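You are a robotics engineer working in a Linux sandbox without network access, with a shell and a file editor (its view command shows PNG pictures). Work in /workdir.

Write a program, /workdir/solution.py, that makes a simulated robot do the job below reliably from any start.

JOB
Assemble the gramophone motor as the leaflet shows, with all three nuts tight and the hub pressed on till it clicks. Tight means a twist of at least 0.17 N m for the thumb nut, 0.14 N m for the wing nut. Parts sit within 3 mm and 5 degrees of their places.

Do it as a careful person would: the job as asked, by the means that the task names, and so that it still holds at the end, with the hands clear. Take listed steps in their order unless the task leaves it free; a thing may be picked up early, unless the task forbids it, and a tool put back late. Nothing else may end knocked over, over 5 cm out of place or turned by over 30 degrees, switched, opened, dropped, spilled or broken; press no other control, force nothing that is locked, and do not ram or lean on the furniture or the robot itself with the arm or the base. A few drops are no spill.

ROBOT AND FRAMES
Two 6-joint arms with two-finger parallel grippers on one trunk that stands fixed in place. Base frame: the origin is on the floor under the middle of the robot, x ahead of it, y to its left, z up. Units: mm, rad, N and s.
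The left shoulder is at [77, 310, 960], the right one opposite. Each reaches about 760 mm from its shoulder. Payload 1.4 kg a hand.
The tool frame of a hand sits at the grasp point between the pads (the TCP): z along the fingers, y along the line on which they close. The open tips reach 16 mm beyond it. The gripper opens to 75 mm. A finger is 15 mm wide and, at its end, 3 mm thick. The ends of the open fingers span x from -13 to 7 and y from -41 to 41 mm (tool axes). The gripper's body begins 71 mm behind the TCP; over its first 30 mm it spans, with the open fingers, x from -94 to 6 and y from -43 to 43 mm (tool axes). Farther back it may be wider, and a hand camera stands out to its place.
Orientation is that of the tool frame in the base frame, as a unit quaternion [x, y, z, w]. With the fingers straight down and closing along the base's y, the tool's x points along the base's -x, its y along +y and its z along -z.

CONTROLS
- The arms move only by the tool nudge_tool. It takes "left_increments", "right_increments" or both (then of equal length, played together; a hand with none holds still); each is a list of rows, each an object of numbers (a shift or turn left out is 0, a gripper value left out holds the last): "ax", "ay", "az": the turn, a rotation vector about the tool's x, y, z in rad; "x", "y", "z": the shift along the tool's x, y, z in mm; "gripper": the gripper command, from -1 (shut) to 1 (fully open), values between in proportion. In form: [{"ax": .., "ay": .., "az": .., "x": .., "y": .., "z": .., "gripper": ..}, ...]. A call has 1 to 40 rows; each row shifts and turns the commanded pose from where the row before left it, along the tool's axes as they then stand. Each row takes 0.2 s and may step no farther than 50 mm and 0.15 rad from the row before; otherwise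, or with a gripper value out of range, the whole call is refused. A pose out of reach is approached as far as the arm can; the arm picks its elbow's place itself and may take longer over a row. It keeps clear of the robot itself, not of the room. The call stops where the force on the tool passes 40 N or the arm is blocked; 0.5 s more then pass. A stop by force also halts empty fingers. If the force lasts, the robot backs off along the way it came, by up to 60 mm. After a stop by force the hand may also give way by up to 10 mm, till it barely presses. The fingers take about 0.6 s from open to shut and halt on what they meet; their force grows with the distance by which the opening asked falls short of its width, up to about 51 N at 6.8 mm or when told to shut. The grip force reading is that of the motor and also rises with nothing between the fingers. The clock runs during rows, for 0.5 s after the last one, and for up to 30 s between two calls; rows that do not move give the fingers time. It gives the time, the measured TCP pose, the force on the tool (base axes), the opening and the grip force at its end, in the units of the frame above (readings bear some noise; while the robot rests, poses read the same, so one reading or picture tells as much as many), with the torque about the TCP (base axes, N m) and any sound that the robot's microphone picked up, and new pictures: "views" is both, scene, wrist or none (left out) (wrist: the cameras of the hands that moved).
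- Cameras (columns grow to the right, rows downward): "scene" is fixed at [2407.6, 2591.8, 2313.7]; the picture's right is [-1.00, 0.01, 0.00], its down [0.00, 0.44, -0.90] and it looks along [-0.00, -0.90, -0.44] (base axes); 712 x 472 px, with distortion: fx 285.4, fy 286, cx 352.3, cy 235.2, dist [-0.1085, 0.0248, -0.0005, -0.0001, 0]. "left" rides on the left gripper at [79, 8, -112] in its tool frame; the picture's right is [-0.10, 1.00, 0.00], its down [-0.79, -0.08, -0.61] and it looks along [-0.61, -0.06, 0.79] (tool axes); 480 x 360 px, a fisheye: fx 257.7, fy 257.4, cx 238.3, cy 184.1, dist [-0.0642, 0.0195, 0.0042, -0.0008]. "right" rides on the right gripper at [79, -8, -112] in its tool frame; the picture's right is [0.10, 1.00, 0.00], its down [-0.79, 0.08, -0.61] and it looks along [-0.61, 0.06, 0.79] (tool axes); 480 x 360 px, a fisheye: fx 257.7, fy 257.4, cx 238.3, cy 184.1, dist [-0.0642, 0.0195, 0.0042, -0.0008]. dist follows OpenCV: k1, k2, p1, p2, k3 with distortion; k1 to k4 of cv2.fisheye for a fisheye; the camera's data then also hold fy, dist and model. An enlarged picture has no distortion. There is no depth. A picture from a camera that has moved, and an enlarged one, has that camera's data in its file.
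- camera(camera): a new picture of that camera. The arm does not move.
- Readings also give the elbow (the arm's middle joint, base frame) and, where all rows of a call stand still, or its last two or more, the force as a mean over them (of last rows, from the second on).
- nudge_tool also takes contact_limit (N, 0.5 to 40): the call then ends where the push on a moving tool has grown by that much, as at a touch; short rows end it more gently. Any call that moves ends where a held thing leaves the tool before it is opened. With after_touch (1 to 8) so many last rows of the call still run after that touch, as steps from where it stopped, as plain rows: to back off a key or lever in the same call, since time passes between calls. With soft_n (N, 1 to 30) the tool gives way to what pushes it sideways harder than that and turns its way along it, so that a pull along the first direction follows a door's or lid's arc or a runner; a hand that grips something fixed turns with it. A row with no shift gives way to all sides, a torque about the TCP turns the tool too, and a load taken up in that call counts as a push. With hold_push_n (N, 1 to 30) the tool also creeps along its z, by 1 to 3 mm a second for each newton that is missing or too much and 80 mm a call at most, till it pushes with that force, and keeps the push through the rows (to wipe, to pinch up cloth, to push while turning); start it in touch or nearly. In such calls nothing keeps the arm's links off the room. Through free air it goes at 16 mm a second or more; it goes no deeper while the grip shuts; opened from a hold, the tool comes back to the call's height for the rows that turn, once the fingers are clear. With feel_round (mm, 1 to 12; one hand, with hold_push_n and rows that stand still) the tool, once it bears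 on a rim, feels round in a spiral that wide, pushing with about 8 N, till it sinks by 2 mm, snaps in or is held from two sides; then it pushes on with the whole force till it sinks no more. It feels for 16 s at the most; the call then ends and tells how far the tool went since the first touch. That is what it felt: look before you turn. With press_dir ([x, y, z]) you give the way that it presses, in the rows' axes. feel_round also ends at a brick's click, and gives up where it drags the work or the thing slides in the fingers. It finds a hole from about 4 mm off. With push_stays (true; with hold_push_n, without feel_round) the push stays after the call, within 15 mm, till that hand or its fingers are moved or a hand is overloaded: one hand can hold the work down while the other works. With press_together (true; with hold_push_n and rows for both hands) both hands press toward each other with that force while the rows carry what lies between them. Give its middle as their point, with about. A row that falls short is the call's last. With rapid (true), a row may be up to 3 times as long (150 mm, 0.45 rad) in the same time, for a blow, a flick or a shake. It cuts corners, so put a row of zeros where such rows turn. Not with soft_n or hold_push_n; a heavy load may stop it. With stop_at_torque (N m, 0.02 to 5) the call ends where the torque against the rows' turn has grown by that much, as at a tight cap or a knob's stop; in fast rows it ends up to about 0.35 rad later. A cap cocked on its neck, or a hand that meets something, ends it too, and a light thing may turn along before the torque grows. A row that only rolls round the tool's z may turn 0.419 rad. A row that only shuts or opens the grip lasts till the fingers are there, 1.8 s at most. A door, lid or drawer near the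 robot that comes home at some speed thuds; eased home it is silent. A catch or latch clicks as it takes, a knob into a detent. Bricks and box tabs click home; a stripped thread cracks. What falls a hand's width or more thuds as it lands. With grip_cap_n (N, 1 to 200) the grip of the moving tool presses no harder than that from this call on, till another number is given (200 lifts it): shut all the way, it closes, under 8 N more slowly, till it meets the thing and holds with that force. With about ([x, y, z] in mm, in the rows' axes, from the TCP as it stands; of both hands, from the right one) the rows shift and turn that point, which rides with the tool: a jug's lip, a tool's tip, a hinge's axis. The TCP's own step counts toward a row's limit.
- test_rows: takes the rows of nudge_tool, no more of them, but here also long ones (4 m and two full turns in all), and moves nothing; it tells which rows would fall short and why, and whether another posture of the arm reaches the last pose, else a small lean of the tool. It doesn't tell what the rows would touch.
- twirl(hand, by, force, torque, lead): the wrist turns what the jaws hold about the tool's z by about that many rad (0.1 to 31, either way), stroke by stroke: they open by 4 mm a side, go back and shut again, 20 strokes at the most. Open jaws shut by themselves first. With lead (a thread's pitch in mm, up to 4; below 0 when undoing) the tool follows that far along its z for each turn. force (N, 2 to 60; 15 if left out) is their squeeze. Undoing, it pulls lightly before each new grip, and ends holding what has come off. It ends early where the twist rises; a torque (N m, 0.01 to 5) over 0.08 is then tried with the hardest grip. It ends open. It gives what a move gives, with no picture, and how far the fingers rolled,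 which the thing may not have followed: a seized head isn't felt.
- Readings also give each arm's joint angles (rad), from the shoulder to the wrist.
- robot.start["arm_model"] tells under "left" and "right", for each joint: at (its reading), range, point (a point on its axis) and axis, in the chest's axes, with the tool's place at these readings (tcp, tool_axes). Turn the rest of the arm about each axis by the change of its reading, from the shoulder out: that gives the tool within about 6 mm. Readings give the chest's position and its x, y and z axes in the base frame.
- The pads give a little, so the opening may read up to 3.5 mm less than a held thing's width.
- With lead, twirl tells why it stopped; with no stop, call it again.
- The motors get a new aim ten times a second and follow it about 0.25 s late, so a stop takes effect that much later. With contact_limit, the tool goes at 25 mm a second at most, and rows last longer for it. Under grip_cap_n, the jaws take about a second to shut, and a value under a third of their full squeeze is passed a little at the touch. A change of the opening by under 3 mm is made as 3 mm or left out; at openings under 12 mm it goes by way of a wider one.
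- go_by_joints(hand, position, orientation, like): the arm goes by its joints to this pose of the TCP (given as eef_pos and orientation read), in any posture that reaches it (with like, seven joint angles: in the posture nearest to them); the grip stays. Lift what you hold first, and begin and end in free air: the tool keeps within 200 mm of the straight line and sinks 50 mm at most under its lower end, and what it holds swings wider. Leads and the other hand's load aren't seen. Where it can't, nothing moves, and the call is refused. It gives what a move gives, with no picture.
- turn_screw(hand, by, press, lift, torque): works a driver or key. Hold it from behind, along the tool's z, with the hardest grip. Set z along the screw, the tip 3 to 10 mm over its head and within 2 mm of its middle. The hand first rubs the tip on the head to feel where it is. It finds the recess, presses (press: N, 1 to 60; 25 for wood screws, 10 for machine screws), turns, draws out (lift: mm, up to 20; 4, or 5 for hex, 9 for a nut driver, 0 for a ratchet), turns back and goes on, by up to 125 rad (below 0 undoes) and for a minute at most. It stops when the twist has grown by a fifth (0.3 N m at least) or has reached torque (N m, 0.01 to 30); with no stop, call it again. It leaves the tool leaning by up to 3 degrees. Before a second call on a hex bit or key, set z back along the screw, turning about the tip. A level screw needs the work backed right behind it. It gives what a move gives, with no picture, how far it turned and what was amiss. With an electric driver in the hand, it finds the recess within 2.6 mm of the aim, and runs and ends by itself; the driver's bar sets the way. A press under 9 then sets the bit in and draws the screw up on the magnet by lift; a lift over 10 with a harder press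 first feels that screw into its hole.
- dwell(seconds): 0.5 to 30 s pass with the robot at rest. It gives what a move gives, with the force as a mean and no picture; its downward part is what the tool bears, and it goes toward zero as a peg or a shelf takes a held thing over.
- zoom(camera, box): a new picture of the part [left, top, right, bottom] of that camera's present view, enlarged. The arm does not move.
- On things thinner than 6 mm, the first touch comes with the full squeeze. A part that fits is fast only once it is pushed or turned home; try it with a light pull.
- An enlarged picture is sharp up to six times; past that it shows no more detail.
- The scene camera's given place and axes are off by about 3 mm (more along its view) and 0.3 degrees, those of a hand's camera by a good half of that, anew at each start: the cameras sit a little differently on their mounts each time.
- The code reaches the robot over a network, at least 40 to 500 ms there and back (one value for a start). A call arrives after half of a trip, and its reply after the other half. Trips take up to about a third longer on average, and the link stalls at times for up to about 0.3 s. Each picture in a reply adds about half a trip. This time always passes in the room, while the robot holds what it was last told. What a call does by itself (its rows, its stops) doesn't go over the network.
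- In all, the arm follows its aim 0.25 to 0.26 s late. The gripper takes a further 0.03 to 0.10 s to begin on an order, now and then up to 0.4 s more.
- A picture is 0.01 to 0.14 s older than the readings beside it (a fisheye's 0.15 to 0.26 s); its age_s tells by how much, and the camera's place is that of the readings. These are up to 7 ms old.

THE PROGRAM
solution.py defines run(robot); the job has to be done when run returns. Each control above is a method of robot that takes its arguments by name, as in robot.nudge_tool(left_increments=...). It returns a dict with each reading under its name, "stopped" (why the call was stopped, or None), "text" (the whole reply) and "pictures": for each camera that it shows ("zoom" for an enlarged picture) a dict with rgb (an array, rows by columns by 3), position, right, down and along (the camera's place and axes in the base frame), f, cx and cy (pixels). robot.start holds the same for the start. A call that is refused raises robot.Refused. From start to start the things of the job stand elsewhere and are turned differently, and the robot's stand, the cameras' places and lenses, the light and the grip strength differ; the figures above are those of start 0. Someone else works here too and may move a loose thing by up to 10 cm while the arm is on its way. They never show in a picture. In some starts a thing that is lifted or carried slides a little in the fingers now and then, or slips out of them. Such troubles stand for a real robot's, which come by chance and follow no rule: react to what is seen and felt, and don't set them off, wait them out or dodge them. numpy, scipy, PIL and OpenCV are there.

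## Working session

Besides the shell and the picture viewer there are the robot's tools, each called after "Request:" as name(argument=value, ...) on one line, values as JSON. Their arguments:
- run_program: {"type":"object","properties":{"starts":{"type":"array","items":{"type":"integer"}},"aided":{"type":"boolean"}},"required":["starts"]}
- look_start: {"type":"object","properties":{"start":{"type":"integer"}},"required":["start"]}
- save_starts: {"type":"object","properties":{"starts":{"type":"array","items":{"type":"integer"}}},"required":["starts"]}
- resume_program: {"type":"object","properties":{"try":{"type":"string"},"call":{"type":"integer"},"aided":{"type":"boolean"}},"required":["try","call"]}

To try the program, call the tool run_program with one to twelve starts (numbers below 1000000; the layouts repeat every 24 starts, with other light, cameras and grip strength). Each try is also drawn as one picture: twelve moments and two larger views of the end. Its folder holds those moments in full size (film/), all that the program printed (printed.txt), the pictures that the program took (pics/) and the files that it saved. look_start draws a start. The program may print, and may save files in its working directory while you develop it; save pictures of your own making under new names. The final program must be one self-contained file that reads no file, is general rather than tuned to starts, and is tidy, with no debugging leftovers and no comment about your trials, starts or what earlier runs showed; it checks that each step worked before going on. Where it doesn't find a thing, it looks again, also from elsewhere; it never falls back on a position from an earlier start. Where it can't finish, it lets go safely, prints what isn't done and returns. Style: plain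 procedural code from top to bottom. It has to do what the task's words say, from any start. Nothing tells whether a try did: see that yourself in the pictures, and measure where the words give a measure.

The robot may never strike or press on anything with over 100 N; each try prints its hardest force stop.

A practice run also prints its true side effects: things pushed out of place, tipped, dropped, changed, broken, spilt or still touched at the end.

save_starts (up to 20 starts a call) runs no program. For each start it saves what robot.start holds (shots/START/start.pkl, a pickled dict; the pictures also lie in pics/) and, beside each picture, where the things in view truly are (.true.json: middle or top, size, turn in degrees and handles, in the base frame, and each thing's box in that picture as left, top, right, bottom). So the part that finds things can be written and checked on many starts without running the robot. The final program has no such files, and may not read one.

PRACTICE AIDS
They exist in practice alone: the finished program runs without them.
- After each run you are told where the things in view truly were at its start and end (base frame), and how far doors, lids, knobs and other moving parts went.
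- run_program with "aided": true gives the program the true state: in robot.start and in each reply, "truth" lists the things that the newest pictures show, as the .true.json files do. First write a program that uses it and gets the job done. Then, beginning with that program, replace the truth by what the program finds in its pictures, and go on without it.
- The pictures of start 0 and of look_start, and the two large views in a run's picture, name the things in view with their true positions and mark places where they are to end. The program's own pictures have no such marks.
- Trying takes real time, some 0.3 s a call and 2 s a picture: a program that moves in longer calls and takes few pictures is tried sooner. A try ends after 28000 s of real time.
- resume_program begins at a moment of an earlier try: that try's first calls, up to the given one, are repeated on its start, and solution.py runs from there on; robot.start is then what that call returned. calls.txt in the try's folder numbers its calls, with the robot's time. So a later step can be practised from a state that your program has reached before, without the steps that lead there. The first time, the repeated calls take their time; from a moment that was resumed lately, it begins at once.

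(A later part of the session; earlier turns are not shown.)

```bash
cd /workdir && cat src/40_arm.py
```

```text
# ---------------------------------------------------------------- the hands

FULL_GAP = 75.0
FINGER = [(16, -6.5, 3), (-12, -32, 8), (-40, -67, 20), (-48, -88, 24), (-57, -88, 26)]   # z, back x, thickness
FINGER_FRONT, TIP = 6.0, 16.0
STIFFNESS = np.array([80e3, 80e3, 80e3, 10e3, 10e3, 10e3])     # of the joints, N mm per rad


class Stuck(Exception):
    """The job cannot be carried on."""


class Slipped(Exception):
    """The held part has left the fingers."""


def finger_slice(z, back, thickness, gap, side):
    return oblong(back, FINGER_FRONT, side * gap / 2, side * (gap / 2 + thickness), z)


def make_hand(gap):
    """The hand as its own camera sees it, in the tool's frame; its edges are the fingers' outlines."""
    m = solid()
    for side in (1, -1):
        slices = [finger_slice(z, back - 1, thickness + 1.5, gap - 0.6, side) for z, back, thickness in FINGER]
        add_hull(m, np.vstack(slices[:2]))
        add_hull(m, np.vstack(slices[1:]))
    add_hull(m, np.vstack([oblong(-94, 8, -70, 70, z) for z in (-56, -200)]))
    return m


def make_finger_outlines(gap):
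    m = solid()
    inner = [(6, 0.3, 16), (-6.5, 0.3, 16), (-32, 1.5, -12), (-50, 3.4, -28.6)]
    outer = [(6, 3.0, 15), (6, 8.0, -12), (6, 13.6, -25), (6, 19.75, -40)]
    for side in (1, -1):
        for line, way in ((inner, -side), (outer, side)):
            points = (np.array(line) + [0, gap / 2, 0]) * [1, side, 1]
            m.lumps.append(points)
                add_line(m, a, b, (1, 0, 0), (1, 0, 0), bright=(0, way, 0))
    return m


def box_skin(low, high, spacing):
    axes = [np.linspace(a, b, int(np.ceil((b - a) / spacing)) + 1) for a, b in zip(low, high)]
    points = np.stack(np.meshgrid(*axes), -1).reshape(-1, 3)
    return points[((points == low) | (points == high)).any(1)]


@lru_cache(maxsize=200)
def hand_points(gap):
    """Points all over the hand, in the tool's frame."""
    z, back, thickness = np.array(FINGER)[::-1].T
    points = []
    for level in np.r_[16:-12:-2.0, -12:-58:-4.0]:
        corners = finger_slice(level, np.interp(level, z, back), np.interp(level, z, thickness), gap, 1)
        for a, b in zip(corners, np.roll(corners, -1, 0)):
            points.append(np.linspace(a, b, int(np.linalg.norm(b - a) / 3.5) + 1, endpoint=False))
    half_width = max(48, gap / 2 + 26)
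    body = box_skin((-94, -half_width, -102), (8, half_width, -60), 6.5)
    camera = apply(pose(rot([0, -0.66, 0]), (87, 0, -122)), box_skin((-14, -22, -14), (14, 22, 14), 6.5))
    strut = box_skin((8, -12, -138), (75, 12, -120), 8)
    wrist = box_skin((-80, -36, -230), (-8, 36, -110), 18)
    fingers = np.vstack(points)
    return np.vstack([fingers, fingers * [1, -1, 1], body[body[:, 2] > -102], camera, strut, wrist])


def note_reading(reply):
    job.reading = reply
    job.clicked |= any(sound in str(reply.get('heard')) for sound in ('snap', 'click'))
    job.read_poses = {hand: pose(forward(hand, np.delete(reply[hand + '_joint angles'], 2))[:3, :3],
                                 reply[hand + '_eef_pos']) for hand in HANDS}


def reading_joints(hand):
    return backward(hand, job.read_poses[hand])


def gap_of(hand):
    return job.reading[hand + '_finger_gap']


def camera_pose(picture):
    u, _, vt = np.linalg.svd(np.array([picture['right'], picture['down'], picture['along']], float).T)
    return pose(u @ vt, picture['position'])


# ---------------------------------------------------------------- where the hands truly are
# The motors' readings are off by degrees. Every sight of the bed goes into one estimate of the
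# robot's place and, for each arm, of its joints' offsets and sag, its shoulder and its camera.

OFFSET, SAG, SHOULDER, MOUNT = slice(0, 6), slice(6, 12), slice(12, 18), slice(18, 24)
BASE_SPREAD = np.r_[200, 200, 50, 0.04, 0.04, 0.3]
ARM_SPREAD = np.r_[0.015, 0.02, 0.02, 0.04, 0.04, 0.05, 1e-4, 0.01, 0.01, 0.01, 0.01, 1e-4,
                   1.5, 1.5, 1.5, 0.003, 0.003, 0.003, 0.4, 0.4, 0.4, 0.004, 0.004, 0.004]
ARM_SHARE = {'left': np.r_[0:6, 6:30], 'right': np.r_[0:6, 30:54]}
SIGHT_NOISE = np.diag(np.square([0.6, 0.6, 0.6, 0.002, 0.002, 0.004]))


def joint_errors(q, errors):
    a, b, c = q[1], q[1] + q[2] - ELBOW_BEND, q[1] + q[2] + q[3]
    levers = np.array([0, np.sin(a) + np.sin(b) - 1, np.sin(b) - 1, np.sin(c), np.cos(c) * np.cos(q[4]), 0])
    return errors[OFFSET] + errors[SAG] * levers


def arm_base(hand, x):
    """The frame of an arm's readings in the bed's frame."""
    return twist(x[:6]) @ job.first_guess @ twist(x[6:][SHOULDER], shoulder(hand))


def true_pose(hand, q, x):
    return arm_base(hand, x) @ forward(hand, q + joint_errors(q, x[6:]))


def true_camera(hand, q, x):
    return true_pose(hand, q, x) @ twist(x[6:][MOUNT]) @ job.mounts[hand]


def estimate(hand):
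    return job.errors[ARM_SHARE[hand]]


def tool_pose(hand):
    return true_pose(hand, reading_joints(hand), estimate(hand))


def mount_of(hand):
    return twist(estimate(hand)[6:][MOUNT]) @ job.mounts[hand]


def joints_for(hand, T):
    """The joint readings at which the tool is truly at T."""
    q, errors = backward(hand, inv(job.bases[hand]) @ T), estimate(hand)[6:]
    return q - joint_errors(q - errors[OFFSET], errors)


def room_in_joints(q):
    """How far the joints are from their limits; a nearly straight elbow counts as a limit."""
    return min((q - JOINT_LOW).min(), (JOINT_HIGH - q).min(), (q[2] - ELBOW_BEND - 0.2) / 3)


def update_estimate(rounds):
    belief = 1 / np.r_[BASE_SPREAD, ARM_SPREAD, ARM_SPREAD] ** 2
    for _ in range(rounds):
        info, pull = np.diag(belief), -belief * job.errors
        for hand, q, camera, pivot, weight in job.sights:
            x = estimate(hand)
            miss = untwist(true_camera(hand, q, x) @ inv(camera), pivot)
            J = np.array([untwist(true_camera(hand, q, x + dx) @ inv(camera), pivot) - miss
                          for dx in 1e-5 * np.eye(len(x))]).T / 1e-5
            weight = weight / (1 + (miss @ weight @ miss) / 16) ** min(len(job.sights) / 6, 1)
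            info[np.ix_(ARM_SHARE[hand], ARM_SHARE[hand])] += J.T @ weight @ J
            pull[ARM_SHARE[hand]] -= J.T @ weight @ miss
        job.errors = job.errors + np.linalg.solve(info, pull)
    job.bases = {hand: arm_base(hand, estimate(hand)) for hand in HANDS}


def note_sight(view, bed_fit, rounds=1):
    """Takes in where a picture showed the bed."""
    weight = np.linalg.inv(np.linalg.inv(bed_fit.info / 10 + 1e-6 * np.eye(6)) + SIGHT_NOISE)
    back = inv(bed_fit.pose)
    job.sights.append((view.hand, view.joints, back @ view.camera, apply(back, bed_fit.pivot), weight))
    update_estimate(rounds)


# ---------------------------------------------------------------- pictures

def hand_view(hand, picture, rgb, f, centre):
    job.read_poses[hand] = camera_pose(picture) @ inv(job.lenses[hand]['mount'])
    view = make_view(rgb, f, centre, tool_pose(hand) @ mount_of(hand))
    view.hand, view.joints, view.tool = hand, reading_joints(hand), tool_pose(hand)
    view.blockers = [(make_hand(gap_of(hand)), view.tool)]
    return view


def in_tool_frame(view):
    back = inv(view.tool)
    return SimpleNamespace(**{**vars(view), 'camera': back @ view.camera,
                              'blockers': [(m, back @ T) for m, T in view.blockers]})


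def fisheye_pixels(hand, directions):
    lens = job.lenses[hand]
    off_axis = np.hypot(directions[..., 0], directions[..., 1]) + 1e-9
    angle = np.arctan2(off_axis, directions[..., 2])
    bent = angle * np.polyval([*lens['dist'][3::-1], 1], angle ** 2)
    return (bent / off_axis)[..., None] * directions[..., :2] * lens['f'] + [lens['cx'], lens['cy']]


def wide_look(hand):
    """The whole picture of a hand's camera, straightened."""
    picture = job.robot.camera(camera=hand)['pictures'][hand]
    f, centre = 330.0, (560.0, 300.0)
    u, v = np.meshgrid(np.arange(1120.0), np.arange(520.0))
    source = fisheye_pixels(hand, np.dstack([u - centre[0], v - centre[1], np.full(u.shape, f)]))
    rgb = cv2.remap(picture['rgb'], source.astype(np.float32), None, cv2.INTER_CUBIC, borderMode=cv2.BORDER_REPLICATE)
    view = hand_view(hand, picture, rgb, f, centre)
    from_middle = source - (239.5, 179.5)
    view.keep *= (abs(from_middle) < (238, 178)).all(2) & (np.linalg.norm(from_middle, axis=2) < 262)
    return view


def look(hand, point, width):
    """An enlarged picture, about width mm across, around a point."""
    target = apply(inv(tool_pose(hand) @ mount_of(hand)), point)
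    half = np.clip(130 * width / np.linalg.norm(target), 35, 150)
    u, v = np.clip(fisheye_pixels(hand, target), half, np.array([480, 360]) - half)
    box = [int(round(edge)) for edge in (u - half, v - half, u + half, v + half)]
    picture = job.robot.zoom(camera=hand, box=box)['pictures']['zoom']
    return hand_view(hand, picture, picture['rgb'], picture['f'], (picture['cx'], picture['cy']))


# ---------------------------------------------------------------- keeping clear of things

CELL, CORNER, CELLS = 1.5, np.array([-330.0, -750.0]), (570, 1000)


def cells_of(points):
    return np.clip(np.round((points[..., :2] - CORNER) / CELL).astype(int), 0, np.array(CELLS) - 1)


def standing_things(without=()):
    """All things whose place is known, as (solid, pose)."""
    return [(thing.solid, thing.pose) for name, thing in job.things.items()
            if thing.pose is not None and name not in without]


def relief(things, margin):
    """A map of how high the things rise, widened by the margin or, if that is below zero, narrowed."""
    heights = np.full(CELLS, TABLE_TOP, np.float32)
    lumps = [apply(T, corners) for m, T in things for corners in m.lumps]
    for corners in sorted(lumps, key=lambda corners: corners[:, 2].max()):
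        rim = cv2.convexHull(np.round((corners[:, 1::-1] - CORNER[::-1]) / CELL * 8).astype(np.int32))
        cv2.fillConvexPoly(heights, rim, float(corners[:, 2].max()), cv2.LINE_8, 3)
    size = 2 * int(round(abs(margin) / CELL)) + 1
    disc = cv2.getStructuringElement(cv2.MORPH_ELLIPSE, (size, size))
    return cv2.dilate(heights, disc) if margin > 0 else cv2.erode(heights, disc)


def level_under(heights, points):
    cells = cells_of(points)
    return heights[cells[..., 0], cells[..., 1]]


def clearance(heights, points):
    return (points[..., 2] - level_under(heights, points)).min(-1)


def near_trunk(hand, T, points, margin=9.0):
    """Tells whether the robot would keep its hand from a pose, to spare its own trunk."""
    return apply(forward(hand, joints_for(hand, T)), points)[:, 0].min() < 157 + margin


# ---------------------------------------------------------------- moving

def row_between(A, B):
    step = untwist(inv(A) @ B)
    return dict(zip(('x', 'y', 'z', 'ax', 'ay', 'az'), map(float, step.round(7))))


def blend(A, B, share):
    turn = rotvec(A[:3, :3].T @ B[:3, :3])
    return pose(A[:3, :3] @ rot(share * turn), A[:3, 3] + share * (B[:3, 3] - A[:3, 3]))


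def paced(poses, stride):
    """Poses along a path, at most stride mm and a row's turn apart, closer at both ends."""
    steps = np.array([untwist(inv(A) @ B) for A, B in zip(poses, poses[1:])])
    lengths = np.maximum(np.linalg.norm(steps[:, :3], axis=1) / stride, np.linalg.norm(steps[:, 3:], axis=1) / 0.145)
    marks = np.r_[0, np.cumsum(lengths + 1e-9)]
    count = int(np.ceil(marks[-1] + 1))
    paces = np.ones(count)
    paces[[0, -1]] = 0.5
    places = np.interp(np.cumsum(paces) / paces.sum() * marks[-1], marks, np.arange(len(marks)))
    starts = np.minimum(places.astype(int), len(poses) - 2)
    return [blend(poses[i], poses[i + 1], place - i) for i, place in zip(starts, places)]


def send(hand, aims, gap=None, **options):
    """Leads the commanded pose through the aims, in the robot's frame. Gives why it stopped, or None."""
    aims = [within_limits(hand, A) for A in aims]
    for first in range(0, len(aims), 40):
        batch = [job.aims[hand]] + aims[first:first + 40]
        rows = [row_between(A, B) for A, B in zip(batch, batch[1:])]
        if gap is not None:
            rows[0]['gripper'] = float(np.clip(2 * gap / FULL_GAP - 1, -1, 1))
        note_reading(job.robot.nudge_tool(**{hand + '_increments': rows}, **options))
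        job.aims[hand] = batch[-1]
        if job.reading['stopped']:
            job.aims[hand] = job.read_poses[hand]
        if job.held is not None and (gap_of(job.held.hand) < job.held.gap - 3 or 'left the tool' in str(job.reading['stopped'])):
            raise Slipped(f'the {job.held.name} slipped out')
        if job.reading['stopped']:
            return job.reading['stopped']
    return None


def aim_for(hand, T, push=0.0):
    """The command under which the soft arm, with what it holds, rests at T and pushes down so hard."""
    q, point = joints_for(hand, T), np.array([0, 0, TIP])
    if job.held is not None and job.held.hand == hand:
        thing = job.things[job.held.name]
        point, push = middle_of(thing.solid, job.held.pose), push - thing.weight
    heights = np.array([apply(forward(hand, q + dq), point)[2] for dq in np.vstack([np.zeros(6), 1e-5 * np.eye(6)])])
    return forward(hand, q - push * (heights[1:] - heights[0]) / 1e-5 / STIFFNESS)


def glide(hand, poses, stride=45.0, gap=None, push=0.0, **options):
    """Takes the tool along straight lines through poses in the bed's frame; at the last it pushes down."""
    aims = [aim_for(hand, T) for T in poses] + ([aim_for(hand, poses[-1], push)] if push else [])
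    return send(hand, paced([job.aims[hand]] + aims, stride), gap, **options)


def miss_of(hand, goal):
    """The shift and the turn that would take the tool to the goal."""
    T = tool_pose(hand)
    return untwist(goal @ inv(T), T[:3, 3])


def steps_between(A, B, stride):
    step = untwist(inv(A) @ B)
    count = int(np.ceil(np.linalg.norm(step[:3]) / stride + np.linalg.norm(step[3:]) / 0.1))
    return [blend(A, B, (i + 1) / count) for i in range(count)]


def steer(hand, goal, drop=0.0, push=0.0, stride=4.0, gain=0.65, **options):
    """Makes up for most of the way that the tool lies off the goal, and lowers it by drop on top.
    Then it pushes down harder than before by push."""
    R, A = job.bases[hand][:3, :3].T, job.aims[hand]
    step = gain * miss_of(hand, goal) - np.r_[drop * UP, 0, 0, 0]
    B = twist(np.r_[R @ step[:3], R @ step[3:]], A[:3, 3]) @ A
    C = aim_for(hand, goal, push) @ inv(aim_for(hand, goal)) @ B
    return send(hand, steps_between(A, B, stride) + (steps_between(B, C, stride) if push else []), **options)


def level_with(hand, goal):
    """The goal at the tool's present height."""
    return shift(0, 0, -miss_of(hand, goal)[2]) @ goal


def set_gap(hand, gap, **options):
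    send(hand, [job.aims[hand]], gap, **options)


def drawn_in(hand, T):
    """The pose, moved toward the shoulder till the arm reaches it, and turned as the wrist allows."""
    inward = unit((apply(job.bases[hand], shoulder(hand)) - T[:3, 3]) * [1, 1, 0])
    for _ in range(50):
        q = joints_for(hand, T)
        if room_in_joints(q) > 0.01:
            break
        if q[2] < ELBOW_BEND + 0.25:
            T = pose(p=5 * inward) @ T
        else:
            T = pose(true_pose(hand, np.clip(q, JOINT_LOW + 0.04, JOINT_HIGH - 0.04), estimate(hand))[:3, :3], T[:3, 3])
    return T


def route(hand, start, goal, points, heights, headroom=18.0):
    """Poses from start to goal: even in the joints, and arched over whatever stands between."""
    q0, q1 = joints_for(hand, start), joints_for(hand, drawn_in(hand, goal))
    count = int(max(np.linalg.norm(goal[:3, 3] - start[:3, 3]) / 15, abs(q1 - q0).max() / 0.1)) + 2
    poses = [true_pose(hand, q, estimate(hand)) for q in np.linspace(q0, q1, count)]
    for _ in range(3):
        levels = np.array([T[2, 3] + max(0, headroom - clearance(heights, apply(T, points))) for T in poses])
        arch = np.minimum(np.maximum.accumulate(levels), np.maximum.accumulate(levels[::-1])[::-1])
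        arch = np.max([level - 12 * abs(np.arange(count) - i) for i, level in enumerate(arch)], axis=0)
        poses = [drawn_in(hand, shift(0, 0, level - T[2, 3]) @ T) for T, level in zip(poses, arch)]
    return poses + [drawn_in(hand, goal)]


def carried_points(hand):
    points = hand_points(gap_of(hand))
    if job.held is not None and job.held.hand == hand:
        skin = job.things[job.held.name].solid.edges[::6, POINT]
        points = np.vstack([points, apply(job.held.pose, skin), apply(job.held.pose, corners_of(job.things[job.held.name].solid))])
    return points


def go(hand, goal, gap=None):
    """Takes the hand over all things to a pose. Where it meets something, it goes on higher up.
    The reckoned command drifts over many rows, so it is drawn toward where the hand comes to rest."""
    points = np.vstack([carried_points(hand), hand_points(gap_of(hand) if gap is None else gap)])
    heights = np.maximum(relief(standing_things(), 15), BOARD_TOP + 15)
    for extra in (0, 40, 80):
        poses = route(hand, tool_pose(hand), goal, points, heights + extra)
        stopped = glide(hand, poses, 45.0 if job.held is None and not extra else 30.0, gap)
        if not stopped and np.linalg.norm(miss_of(hand, poses[-1])[:3]) < 25:
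            job.aims[hand] = blend(job.aims[hand], aim_for(hand, tool_pose(hand)), 0.25)
            return
        job.aims[hand] = aim_for(hand, tool_pose(hand))
    raise Stuck(f'the {hand} arm is held up on its way')


def travel(hand, goal, gap=None):
    """Takes the hand to a pose, after getting the other hand out of the way."""
    for other in HANDS:
        if other != hand:
            park(other)
    job.parked[hand] = False
    go(hand, goal, gap)


def park(hand):
    if not job.parked[hand]:
        go(hand, job.bases[hand] @ pose(downward(0, 0), (260, 420 * HANDS[hand], 990)))
        job.parked[hand] = True
```

```bash
cd /workdir && cat src/60_grips.py; cat tmp/f tmp/g
```

```text
# ---------------------------------------------------------------- the parts, and how they can be held

ANY_TURN = [spin(angle) for angle in np.arange(24) * np.pi / 12]
LEAN_STEP, LEAN_STEPS = 5 * DEG, 72


def part(m, weight, seat, rise, grips, likes=ANY_TURN, thread=0.0, tight=0.0):
    """seat is where it belongs and rise how far above that it meets its post. likes are the motions that
    leave it the same. A nut slides down till thread mm over its seat, and is tightened to tight N m."""
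    longest = np.ptp(corners_of(m), axis=0)[2 if len(likes) > 1 else 1:].max()
    centre = np.average([lump.mean(0) for lump in m.lumps], 0, [ConvexHull(lump).volume for lump in m.lumps])
    planes = ConvexHull(corners_of(m) - centre).equations
    return SimpleNamespace(solid=m, pose=None, fixed=False, weight=weight, seat=seat, rise=rise, grips=grips,
                           likes=likes, thread=thread, tight=tight, longest=longest, centre=centre, failures=[],
                           faces=planes[:, :3] / -planes[:, 3:])


def is_round(thing):
    return len(thing.likes) > 2


def round_grip(level, width, bite, cost=0.0):
    """bite is how far the tips reach past the grip's centre."""
    return [SimpleNamespace(centre=(0, 0, level), turn=np.eye(3), width=width, bite=bite, cost=cost)]


def flat_grip(centres, closing, width, bite, cost=0.0):
    """closing is the part's direction along which the fingers close."""
    return [SimpleNamespace(centre=centre, turn=turn_onto((0, 1, 0), way * np.array(closing)), width=width, bite=bite, cost=cost)
            for centre in centres for way in (1, -1)]


def make_parts():
    """The parts in the leaflet's order."""
    pillar, nut, one_way = round_grip(46, 16, 14), round_grip(9, 23.4, 6), [np.eye(4)]
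    either_end = ANY_TURN + [pose(rot([np.pi, 0, 0]), (0, 0, 62)) @ T for T in ANY_TURN]
    return {
        'barrel': part(make_barrel(), 3.6, shift(0, ARBOR, WASHER_TOP), 87, round_grip(24, 58, 8) + round_grip(2, 72, 6, 3)),
        'spindle': part(make_spindle(), 0.5, shift(0, BUSH, PLATE_TOP), 20,
                        round_grip(74, 6.9, 14) + round_grip(42, 17, 5, 1.5)),
        'second wheel': part(make_second_wheel(), 1.4, shift(0, WHEEL_POST, WASHER_TOP), 67,
                             round_grip(50, 17.7, 6) + round_grip(18, 12.6, 6, 1.5) + round_grip(38, 55, 6, 2)),
        'governor': part(make_governor(), 0.75, shift(0, GOVERNOR_POST, WASHER_TOP), 67,
                         round_grip(54, 32, 9) + round_grip(8, 10, 5, 1.5)),
        'brake': part(make_brake(), 0.5, shift(BRAKE_X, np.mean(BRAKE_PINS), PLATE_TOP), 9,
                      flat_grip([(-2, 0, 47)], (0, 1, 0), 13.6, 11) + flat_grip([(0.5, 0, 32)], (1, 0, 0), 12.6, 6, 1.5)
                      + flat_grip([(0.5, 0, 24)], (0, 1, 0), 13.6, 6, 2) + flat_grip([(0, 0, 5)], (0, 1, 0), 37.7, 6, 2.5), one_way),
        'left pillar': part(make_pillar(), 0.75, shift(0, STUD, PLATE_TOP), 87, pillar, either_end),
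        'right pillar': part(make_pillar(), 0.75, shift(0, -STUD, PLATE_TOP), 87, pillar, either_end),
        'bridge': part(make_bridge(), 2.0, shift(0, 0, BRIDGE_LEVEL), 28, flat_grip([(0, 0, 4)], (1, 0, 0), 40, 7), one_way),
        'left thumb nut': part(make_thumb_nut(), 0.3, shift(0, STUD, BRIDGE_TOP), 17, nut, thread=6, tight=0.3),
        'right thumb nut': part(make_thumb_nut(), 0.3, shift(0, -STUD, BRIDGE_TOP), 17, nut, thread=6, tight=0.3),
        'pawl': part(make_pawl(), 0.1, shift(*PAWL_PIN, BRIDGE_TOP) @ spin(167 * DEG), 11,
                     flat_grip([(1, 0, 6)], (0, 1, 0), 10.9, 4) + flat_grip([(7.6, -0.7, 5)], (1, -0.1, 0), 26.2, 4, 1)
                     + flat_grip([(14, 0.5, 6)], (0, 1, 0), 7, 4, 2.5) + flat_grip([(1, 0, 5), (13, 0.5, 5)], UP, 10, 3, 2)
                     + flat_grip([(7.6, -0.7, 1.5), (7.6, -0.7, 8.5), (7.3, -3.7, 5), (7.9, 2.3, 5)], (1, -0.1, 0), 26.2, 4, 3)
                     + flat_grip([(7, 1.2, 1.5), (7, 1.2, 5), (7, 1.2, 8.5)], (1, 0.18, 0), 25.6, 4, 3), one_way),
        'ratchet': part(make_ratchet(), 0.4, shift(0, ARBOR, BRIDGE_TOP), 19, round_grip(5, 37.5, 4)),
        'wing nut': part(make_wing_nut(), 0.2, shift(0, ARBOR, BRIDGE_TOP + 8), 11,
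                         flat_grip([(0, 0, 14)], (0, 1, 0), 41.8, 7) + flat_grip([(5.5, 0, 5.75)], UP, 11.5, 3, 2)
                         + flat_grip([(0, 0, 14)], (0.14, 1, 0), 41.8, 7, 0.1) + flat_grip([(0, 0, 14)], (-0.14, 1, 0), 41.8, 7, 0.1),
                         [spin(0), spin(np.pi)], thread=7.5, tight=0.25),
        'hub': part(make_hub(), 0.8, shift(0, BUSH, 94), 12, round_grip(17, 48, 7) + round_grip(5, 21.6, 4, 1.5)),
    }


def make_stands():
    """What else stands on the bench: in which region, which hand looks for it from where, and what is on it."""
    def stand(m, region, hand, lookout, load):
        return SimpleNamespace(solid=m, pose=None, fixed=False, region=region, hand=hand, lookout=lookout, load=load)

    return {'bridge rest': stand(make_bridge_rest(), (0, 270, BOARD_TOP), 'left', (10, 270, 290), {'bridge': shift(0, 0, 10)}),
            'leaflet': stand(make_leaflet(), (220, 0, TABLE_TOP), 'left', (400, 60, 450), {}),
            'peg board': stand(make_peg_board(), (50, -270, BOARD_TOP), 'right', (65, -260, 290),
                               {name: shift(x, y, 8) for name, (x, y) in PEGS.items()})}


def settled(thing, side):
    """The side on which a part comes to rest when it is let go with the given side down."""
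    for _ in range(12):
        side = unit(thing.faces[(thing.faces @ side).argmax()])
    return side


def same_side(thing, a, b):
    if is_round(thing):
        return any(abs(angle_between(T[:3, :3] @ a, UP) - angle_between(b, UP)) < 0.1 for T in thing.likes[::24])
    return any(angle_between(T[:3, :3] @ a, b) < 0.35 for T in thing.likes)


@lru_cache(maxsize=None)
def rests(name):
    """The sides on which a part lies firmly, each with the slant, in steps, from which it falls back onto it."""
    thing, found = job.things[name], []
    for face in thing.faces[np.argsort(-np.linalg.norm(thing.faces, axis=1))]:
        side = settled(thing, face)
        if not any(same_side(thing, side, other) for other, _ in found):
            around = spokes(np.arange(8) * np.pi / 4) @ turn_onto(UP, side).T
            firm = [all(same_side(thing, settled(thing, rot(axis * (steps + 1.5) * LEAN_STEP) @ side), side) for axis in around)
                    for steps in range(7)]
            found.append((side, (firm + [False]).index(False) - 1))
    return [(side, slant) for side, slant in found if slant >= 0]


def grip_pose(grip, lean, bite):
    """The tool's pose in the part's frame; lean counts in steps."""
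    return pose(grip.turn @ downward(0, lean * LEAN_STEP), grip.centre) @ shift(0, 0, bite - TIP)


def touches(m, points, margin):
    x, y, radius, z0, z1 = m.rods.T
    inside = ((np.hypot(points[:, :1] - x, points[:, 1:2] - y) < radius + margin)
              & (points[:, 2:] > z0 - margin) & (points[:, 2:] < z1 + margin)).any()
    return inside or any(((points @ planes[:, :3].T + planes[:, 3]) < margin).all(1).any() for planes in m.hulls)


@lru_cache(maxsize=None)
def own_grips(name):
    """The (grip, lean) in which the hand keeps clear of the part itself, with the tool's pose."""
    thing = job.things[name]
    every = [(number, lean, grip_pose(grip, lean, grip.bite)) for number, grip in enumerate(thing.grips)
             for lean in range(LEAN_STEPS)]
    return [(number, lean, G) for number, lean, G in every
            if not touches(thing.solid, apply(G, hand_points(thing.grips[number].width + 3)), 0.5)]


def reliefs(name):
    """The relief of all but one part: with a narrow margin, and with a comfortable one."""
    return [relief(standing_things([name]), margin) for margin in (2, 7)]


def headroom(T, points, heights):
    """How high the hand is over the things; only its tips may come close."""
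    return clearance(heights, apply(T, points) - np.outer(np.clip((TIP - 4 - points[:, 2]) / 4, 0, 4), UP))


def strain(hand, T, rise, weight):
    """How awkward it is for the arm to carry a weight up and down from a pose; infinite if it cannot."""
    low = joints_for(hand, T)
    if room_in_joints(low) < 0.03:
        return np.inf
    high = joints_for(hand, shift(0, 0, rise) @ T)
    room = min(room_in_joints(low), room_in_joints(high), JOINT_HIGH[3] - high[3] - 0.02 * weight)
    if room < 0.03:
        return np.inf
    return 0.08 / room + 0.15 * low[5] ** 2 + 0.5 * (low[4] - np.pi / 2) ** 2


def ways_to_hold(name, poses, rise, slack, maps, most_slant=0.6, hands=HANDS):
    """For each (hand, grip, lean), the easiest way to hold the part at one of the poses, with the
    fingers slack mm wider than it and the line on which they close nearly level."""
    thing, ways, ups = job.things[name], {}, np.array([T[2, :3] for T in poses])
    for number, lean, G in own_grips(name):
        grip = thing.grips[number]
        points = hand_points(min(grip.width + slack, FULL_GAP))
        tip_slopes, slants, steepnesses = (-ups @ G[:3, :3]).T
        for i in np.flatnonzero((steepnesses > np.cos(68 * DEG)) & (abs(slants) < most_slant)):
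            costs = {hand: strain(hand, poses[i] @ G, rise, thing.weight) for hand in hands}
            if min(costs.values()) == np.inf:
                continue
            lift = max(0, 0.5 - headroom(poses[i] @ G, points, maps[0]))
            if lift > grip.bite * steepnesses[i] + 6 * abs(tip_slopes[i]) - 2.5:
                continue
            tool = shift(0, 0, lift) @ poses[i] @ G
            cost = (grip.cost + 4 * (1 - steepnesses[i]) + 8 * max(0, tip_slopes[i] - 0.65) + abs(slants[i]) + 0.15 * lift
                    + np.clip(-headroom(tool, points, maps[1]) / 4, 0, 1)
                    + sum(np.linalg.norm(untwist(inv(failed) @ tool) / [30, 30, 30, 0.4, 0.4, 0.4]) < 1 for failed in thing.failures))
            for hand in hands:
                key = hand, number, lean
                if cost + costs[hand] < (ways[key].cost if key in ways else np.inf) and not near_trunk(hand, tool, points):
                    ways[key] = SimpleNamespace(cost=cost + costs[hand], pose=poses[i], up=tool[2, :3], lift=lift, rest=None)
    return ways


def best_move(name, picks, puts):
    """The cheapest grip that suits both ends, or None."""
    shared = [key for key in picks if key in puts]
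    if not shared:
        return None
    hand, number, lean = key = min(shared, key=lambda key: picks[key].cost + puts[key].cost)
    pick, put, grip = picks[key], puts[key], job.things[name].grips[number]
    away = pick.lift * pick.up + max(0, put.lift - pick.lift * pick.up @ put.up) * put.up
    return SimpleNamespace(hand=hand, cost=pick.cost + put.cost, start=pick.pose, goal=put.pose, rest=put.rest,
                           grip=grip_pose(grip, lean, grip.bite) @ pose(p=away), centre=grip.centre,
                           width=grip.width, bite=grip.bite)


def poses_like(thing, T):
    """The poses in which a part lies as at T; those of a round part include some with a level y axis."""
    if is_round(thing):
        x, y, z = T[:3, 2]
        T = pose(rot(np.arctan2(y, x) * UP) @ rot([0, np.arctan2(np.hypot(x, y), z), 0]), T[:3, 3])
    return [T @ like for like in thing.likes]


def seat_poses(thing):
    return [thing.seat @ turn for turn in (ANY_TURN if len(thing.likes) > 1 else thing.likes)]


def lowered(m, T, level):
    """The pose, moved up or down till the solid stands on that level."""
    return shift(0, 0, level - apply(T, corners_of(m))[:, 2].min()) @ T


def free_spots(radius, heights):
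    """Roomy places on the board: one between the arms, and one before the left and the right arm."""
    room = cv2.distanceTransform((abs(heights - BOARD_TOP) < 1).astype(np.uint8), cv2.DIST_L2, 5) * CELL - radius
    places = np.indices(CELLS).transpose(1, 2, 0) * CELL + CORNER
    spots = []
    for y in (0, 260, -260):
        worth = np.minimum(room, 45) - 0.25 * np.linalg.norm(places - apply(job.bases['left'], (370, y, 750))[:2], axis=2)
        spots.append(places[np.unravel_index(np.where(room > 6, worth, worth - 1000).argmax(), CELLS)])
    return spots


def stops_for(name, maps):
    """Where and how the part could be set down on the way to be gripped anew: the ways to hold it
    there, and by how many steps it may be set down aslant."""
    thing, stops = job.things[name], []
    for (x, y), hands in zip(free_spots(size_of(thing.solid) / 3, maps[0]), (HANDS, ['left'], ['right'])):
        for side, slant in rests(name):
            T = pose(turn_onto(side, -UP))
            T = lowered(thing.solid, pose(p=-middle_of(thing.solid, T)) @ T, BOARD_TOP)
            for turn in ANY_TURN[::24 if is_round(thing) and abs(side[2]) > 0.99 else 2]:
                poses = poses_like(thing, shift(x, y, 0) @ turn @ T)
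                stops.append((ways_to_hold(name, poses, 45, 12, maps, 0.2, hands), slant))
    return stops


def with_set_downs(name, puts, stops):
    """Adds to the ways of putting the part those that set it down at a stop from which it can go on."""
    thing, more = job.things[name], dict(puts)
    for ways, most in stops:
        onward = best_move(name, ways, puts)
        for (hand, number, lean), way in ways.items() if onward else ():
            grip = thing.grips[number]
            for slant in range(-most, most + 1):
                key = hand, number, (lean + slant) % LEAN_STEPS
                cost = way.cost + onward.cost + 2 + 2 / (most + 1) + 0.2 * abs(slant) + 2 * (slant / (most + 1)) ** 2
                if key not in more or cost < more[key].cost:
                    T = way.pose @ grip_pose(grip, lean, TIP) @ inv(grip_pose(grip, lean + slant, TIP))
                    more[key] = SimpleNamespace(cost=cost, pose=T, up=way.up, lift=way.lift, rest=way.pose)
    return more


def on_floor(name, T):
    """The pose, moved up or down till the part lies on what is under it."""
    return shift(0, 0, np.clip(way_to_floor(job.things[name].solid, T, UP, floors_for([name])), -15, 15)) @ T


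def plan_move(name):
    """The next move that brings the part nearer to its seat: straight there, or to a stop on the way."""
    thing, maps = job.things[name], reliefs(name)
    picks = ways_to_hold(name, poses_like(thing, thing.pose if is_raised(name) else on_floor(name, thing.pose)), 45, 12, maps)
    puts = ways_to_hold(name, seat_poses(thing), thing.rise + 14, 8, maps)
    move = best_move(name, picks, puts)
    if picks and (move is None or move.cost > 5):
        stops = stops_for(name, maps)
        for _ in range(4):
            puts = with_set_downs(name, puts, stops)
        move = best_move(name, picks, puts)
    return move


def ways_to_drag(name, maps):
    """Level shifts that take a part over free ground to where it can be gripped, the best first."""
    thing, ways = job.things[name], []
    corners = apply(thing.pose, corners_of(thing.solid))
    for length, direction in product((15, 30, 55, 85), spokes(np.arange(8) * np.pi / 4)):
        path = corners + np.linspace(8, length, 8)[:, None, None] * direction
        if path[..., 0].min() > BENCH[0] and level_under(maps[0], path).max() < corners[:, 2].min() + 4:
            there = on_floor(name, pose(p=length * direction) @ thing.pose)
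            picks = ways_to_hold(name, poses_like(thing, there), 45, 12, maps)
            ways += [(min(pick.cost for pick in picks.values()) + length / 100, length * direction)] if picks else []
    return [way for _, way in sorted(ways, key=lambda way: way[0])]


def plan_drag(name):
    """How the shut fingertips can bear on a part and draw it to a better place, or None."""
    thing, maps, points, plans = job.things[name], reliefs(name), hand_points(0.0), []
    top, tips = apply(thing.pose, thing.centre), points[points[:, 2] == TIP]
    top[2] = level_under(relief([(thing.solid, thing.pose)], 2), top)
    leans = 0, 0.35, 0.6, 0.75, 0.85, 0.95, 1, 1.05
    for way in ways_to_drag(name, maps):
        for hand, turn, lean, roll in product(HANDS, np.linspace(-1.2, 1.2, 5), leans, (0, -1.2, 1.2, -1.57, 1.57)):
            R = downward(bearing(hand, top) + turn, lean) @ rot([0, 0, roll])
            lowest = tips[tips @ R[2] < (tips @ R[2]).min() + 0.5].mean(0)
            ends = [pose(R, top - R @ lowest + share * way) for share in (0, 1)]
            cost = max(strain(hand, T, 35, 0) for T in ends) + 2 * lean
            if cost < np.inf and all(headroom(T, points, maps[0]) > 0 and not near_trunk(hand, T, points) for T in ends):
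                plans.append(SimpleNamespace(cost=cost, hand=hand, tool=ends[0], way=way))
        if plans:
            break
    return min(plans, key=lambda plan: plan.cost, default=None)

#!/bin/bash
# f run a b
awk -F'[][ ]' -v a=$2 -v b=$3 '$2>=a && $2<=b' /workdir/runs/$1/printed.txt | sed 's/ r=[0-9/]*//; s/; the commanded pose is now the measured one//; s/  */ /g; s/\[ /[/g' | cut -c1-${4:-220}
#!/bin/bash
# g RUN from to pattern [width]
tmp/f $1 $2 $3 400 | grep -E "$4" | sed -E 's/ t=[0-9]+//; s/identify (left|right) \[[^]]*\] \[[^]]*\]/id \1/; s/TRUE \[[^]]*\] //; s/ +/ /g' | cut -c1-${5:-170}
```

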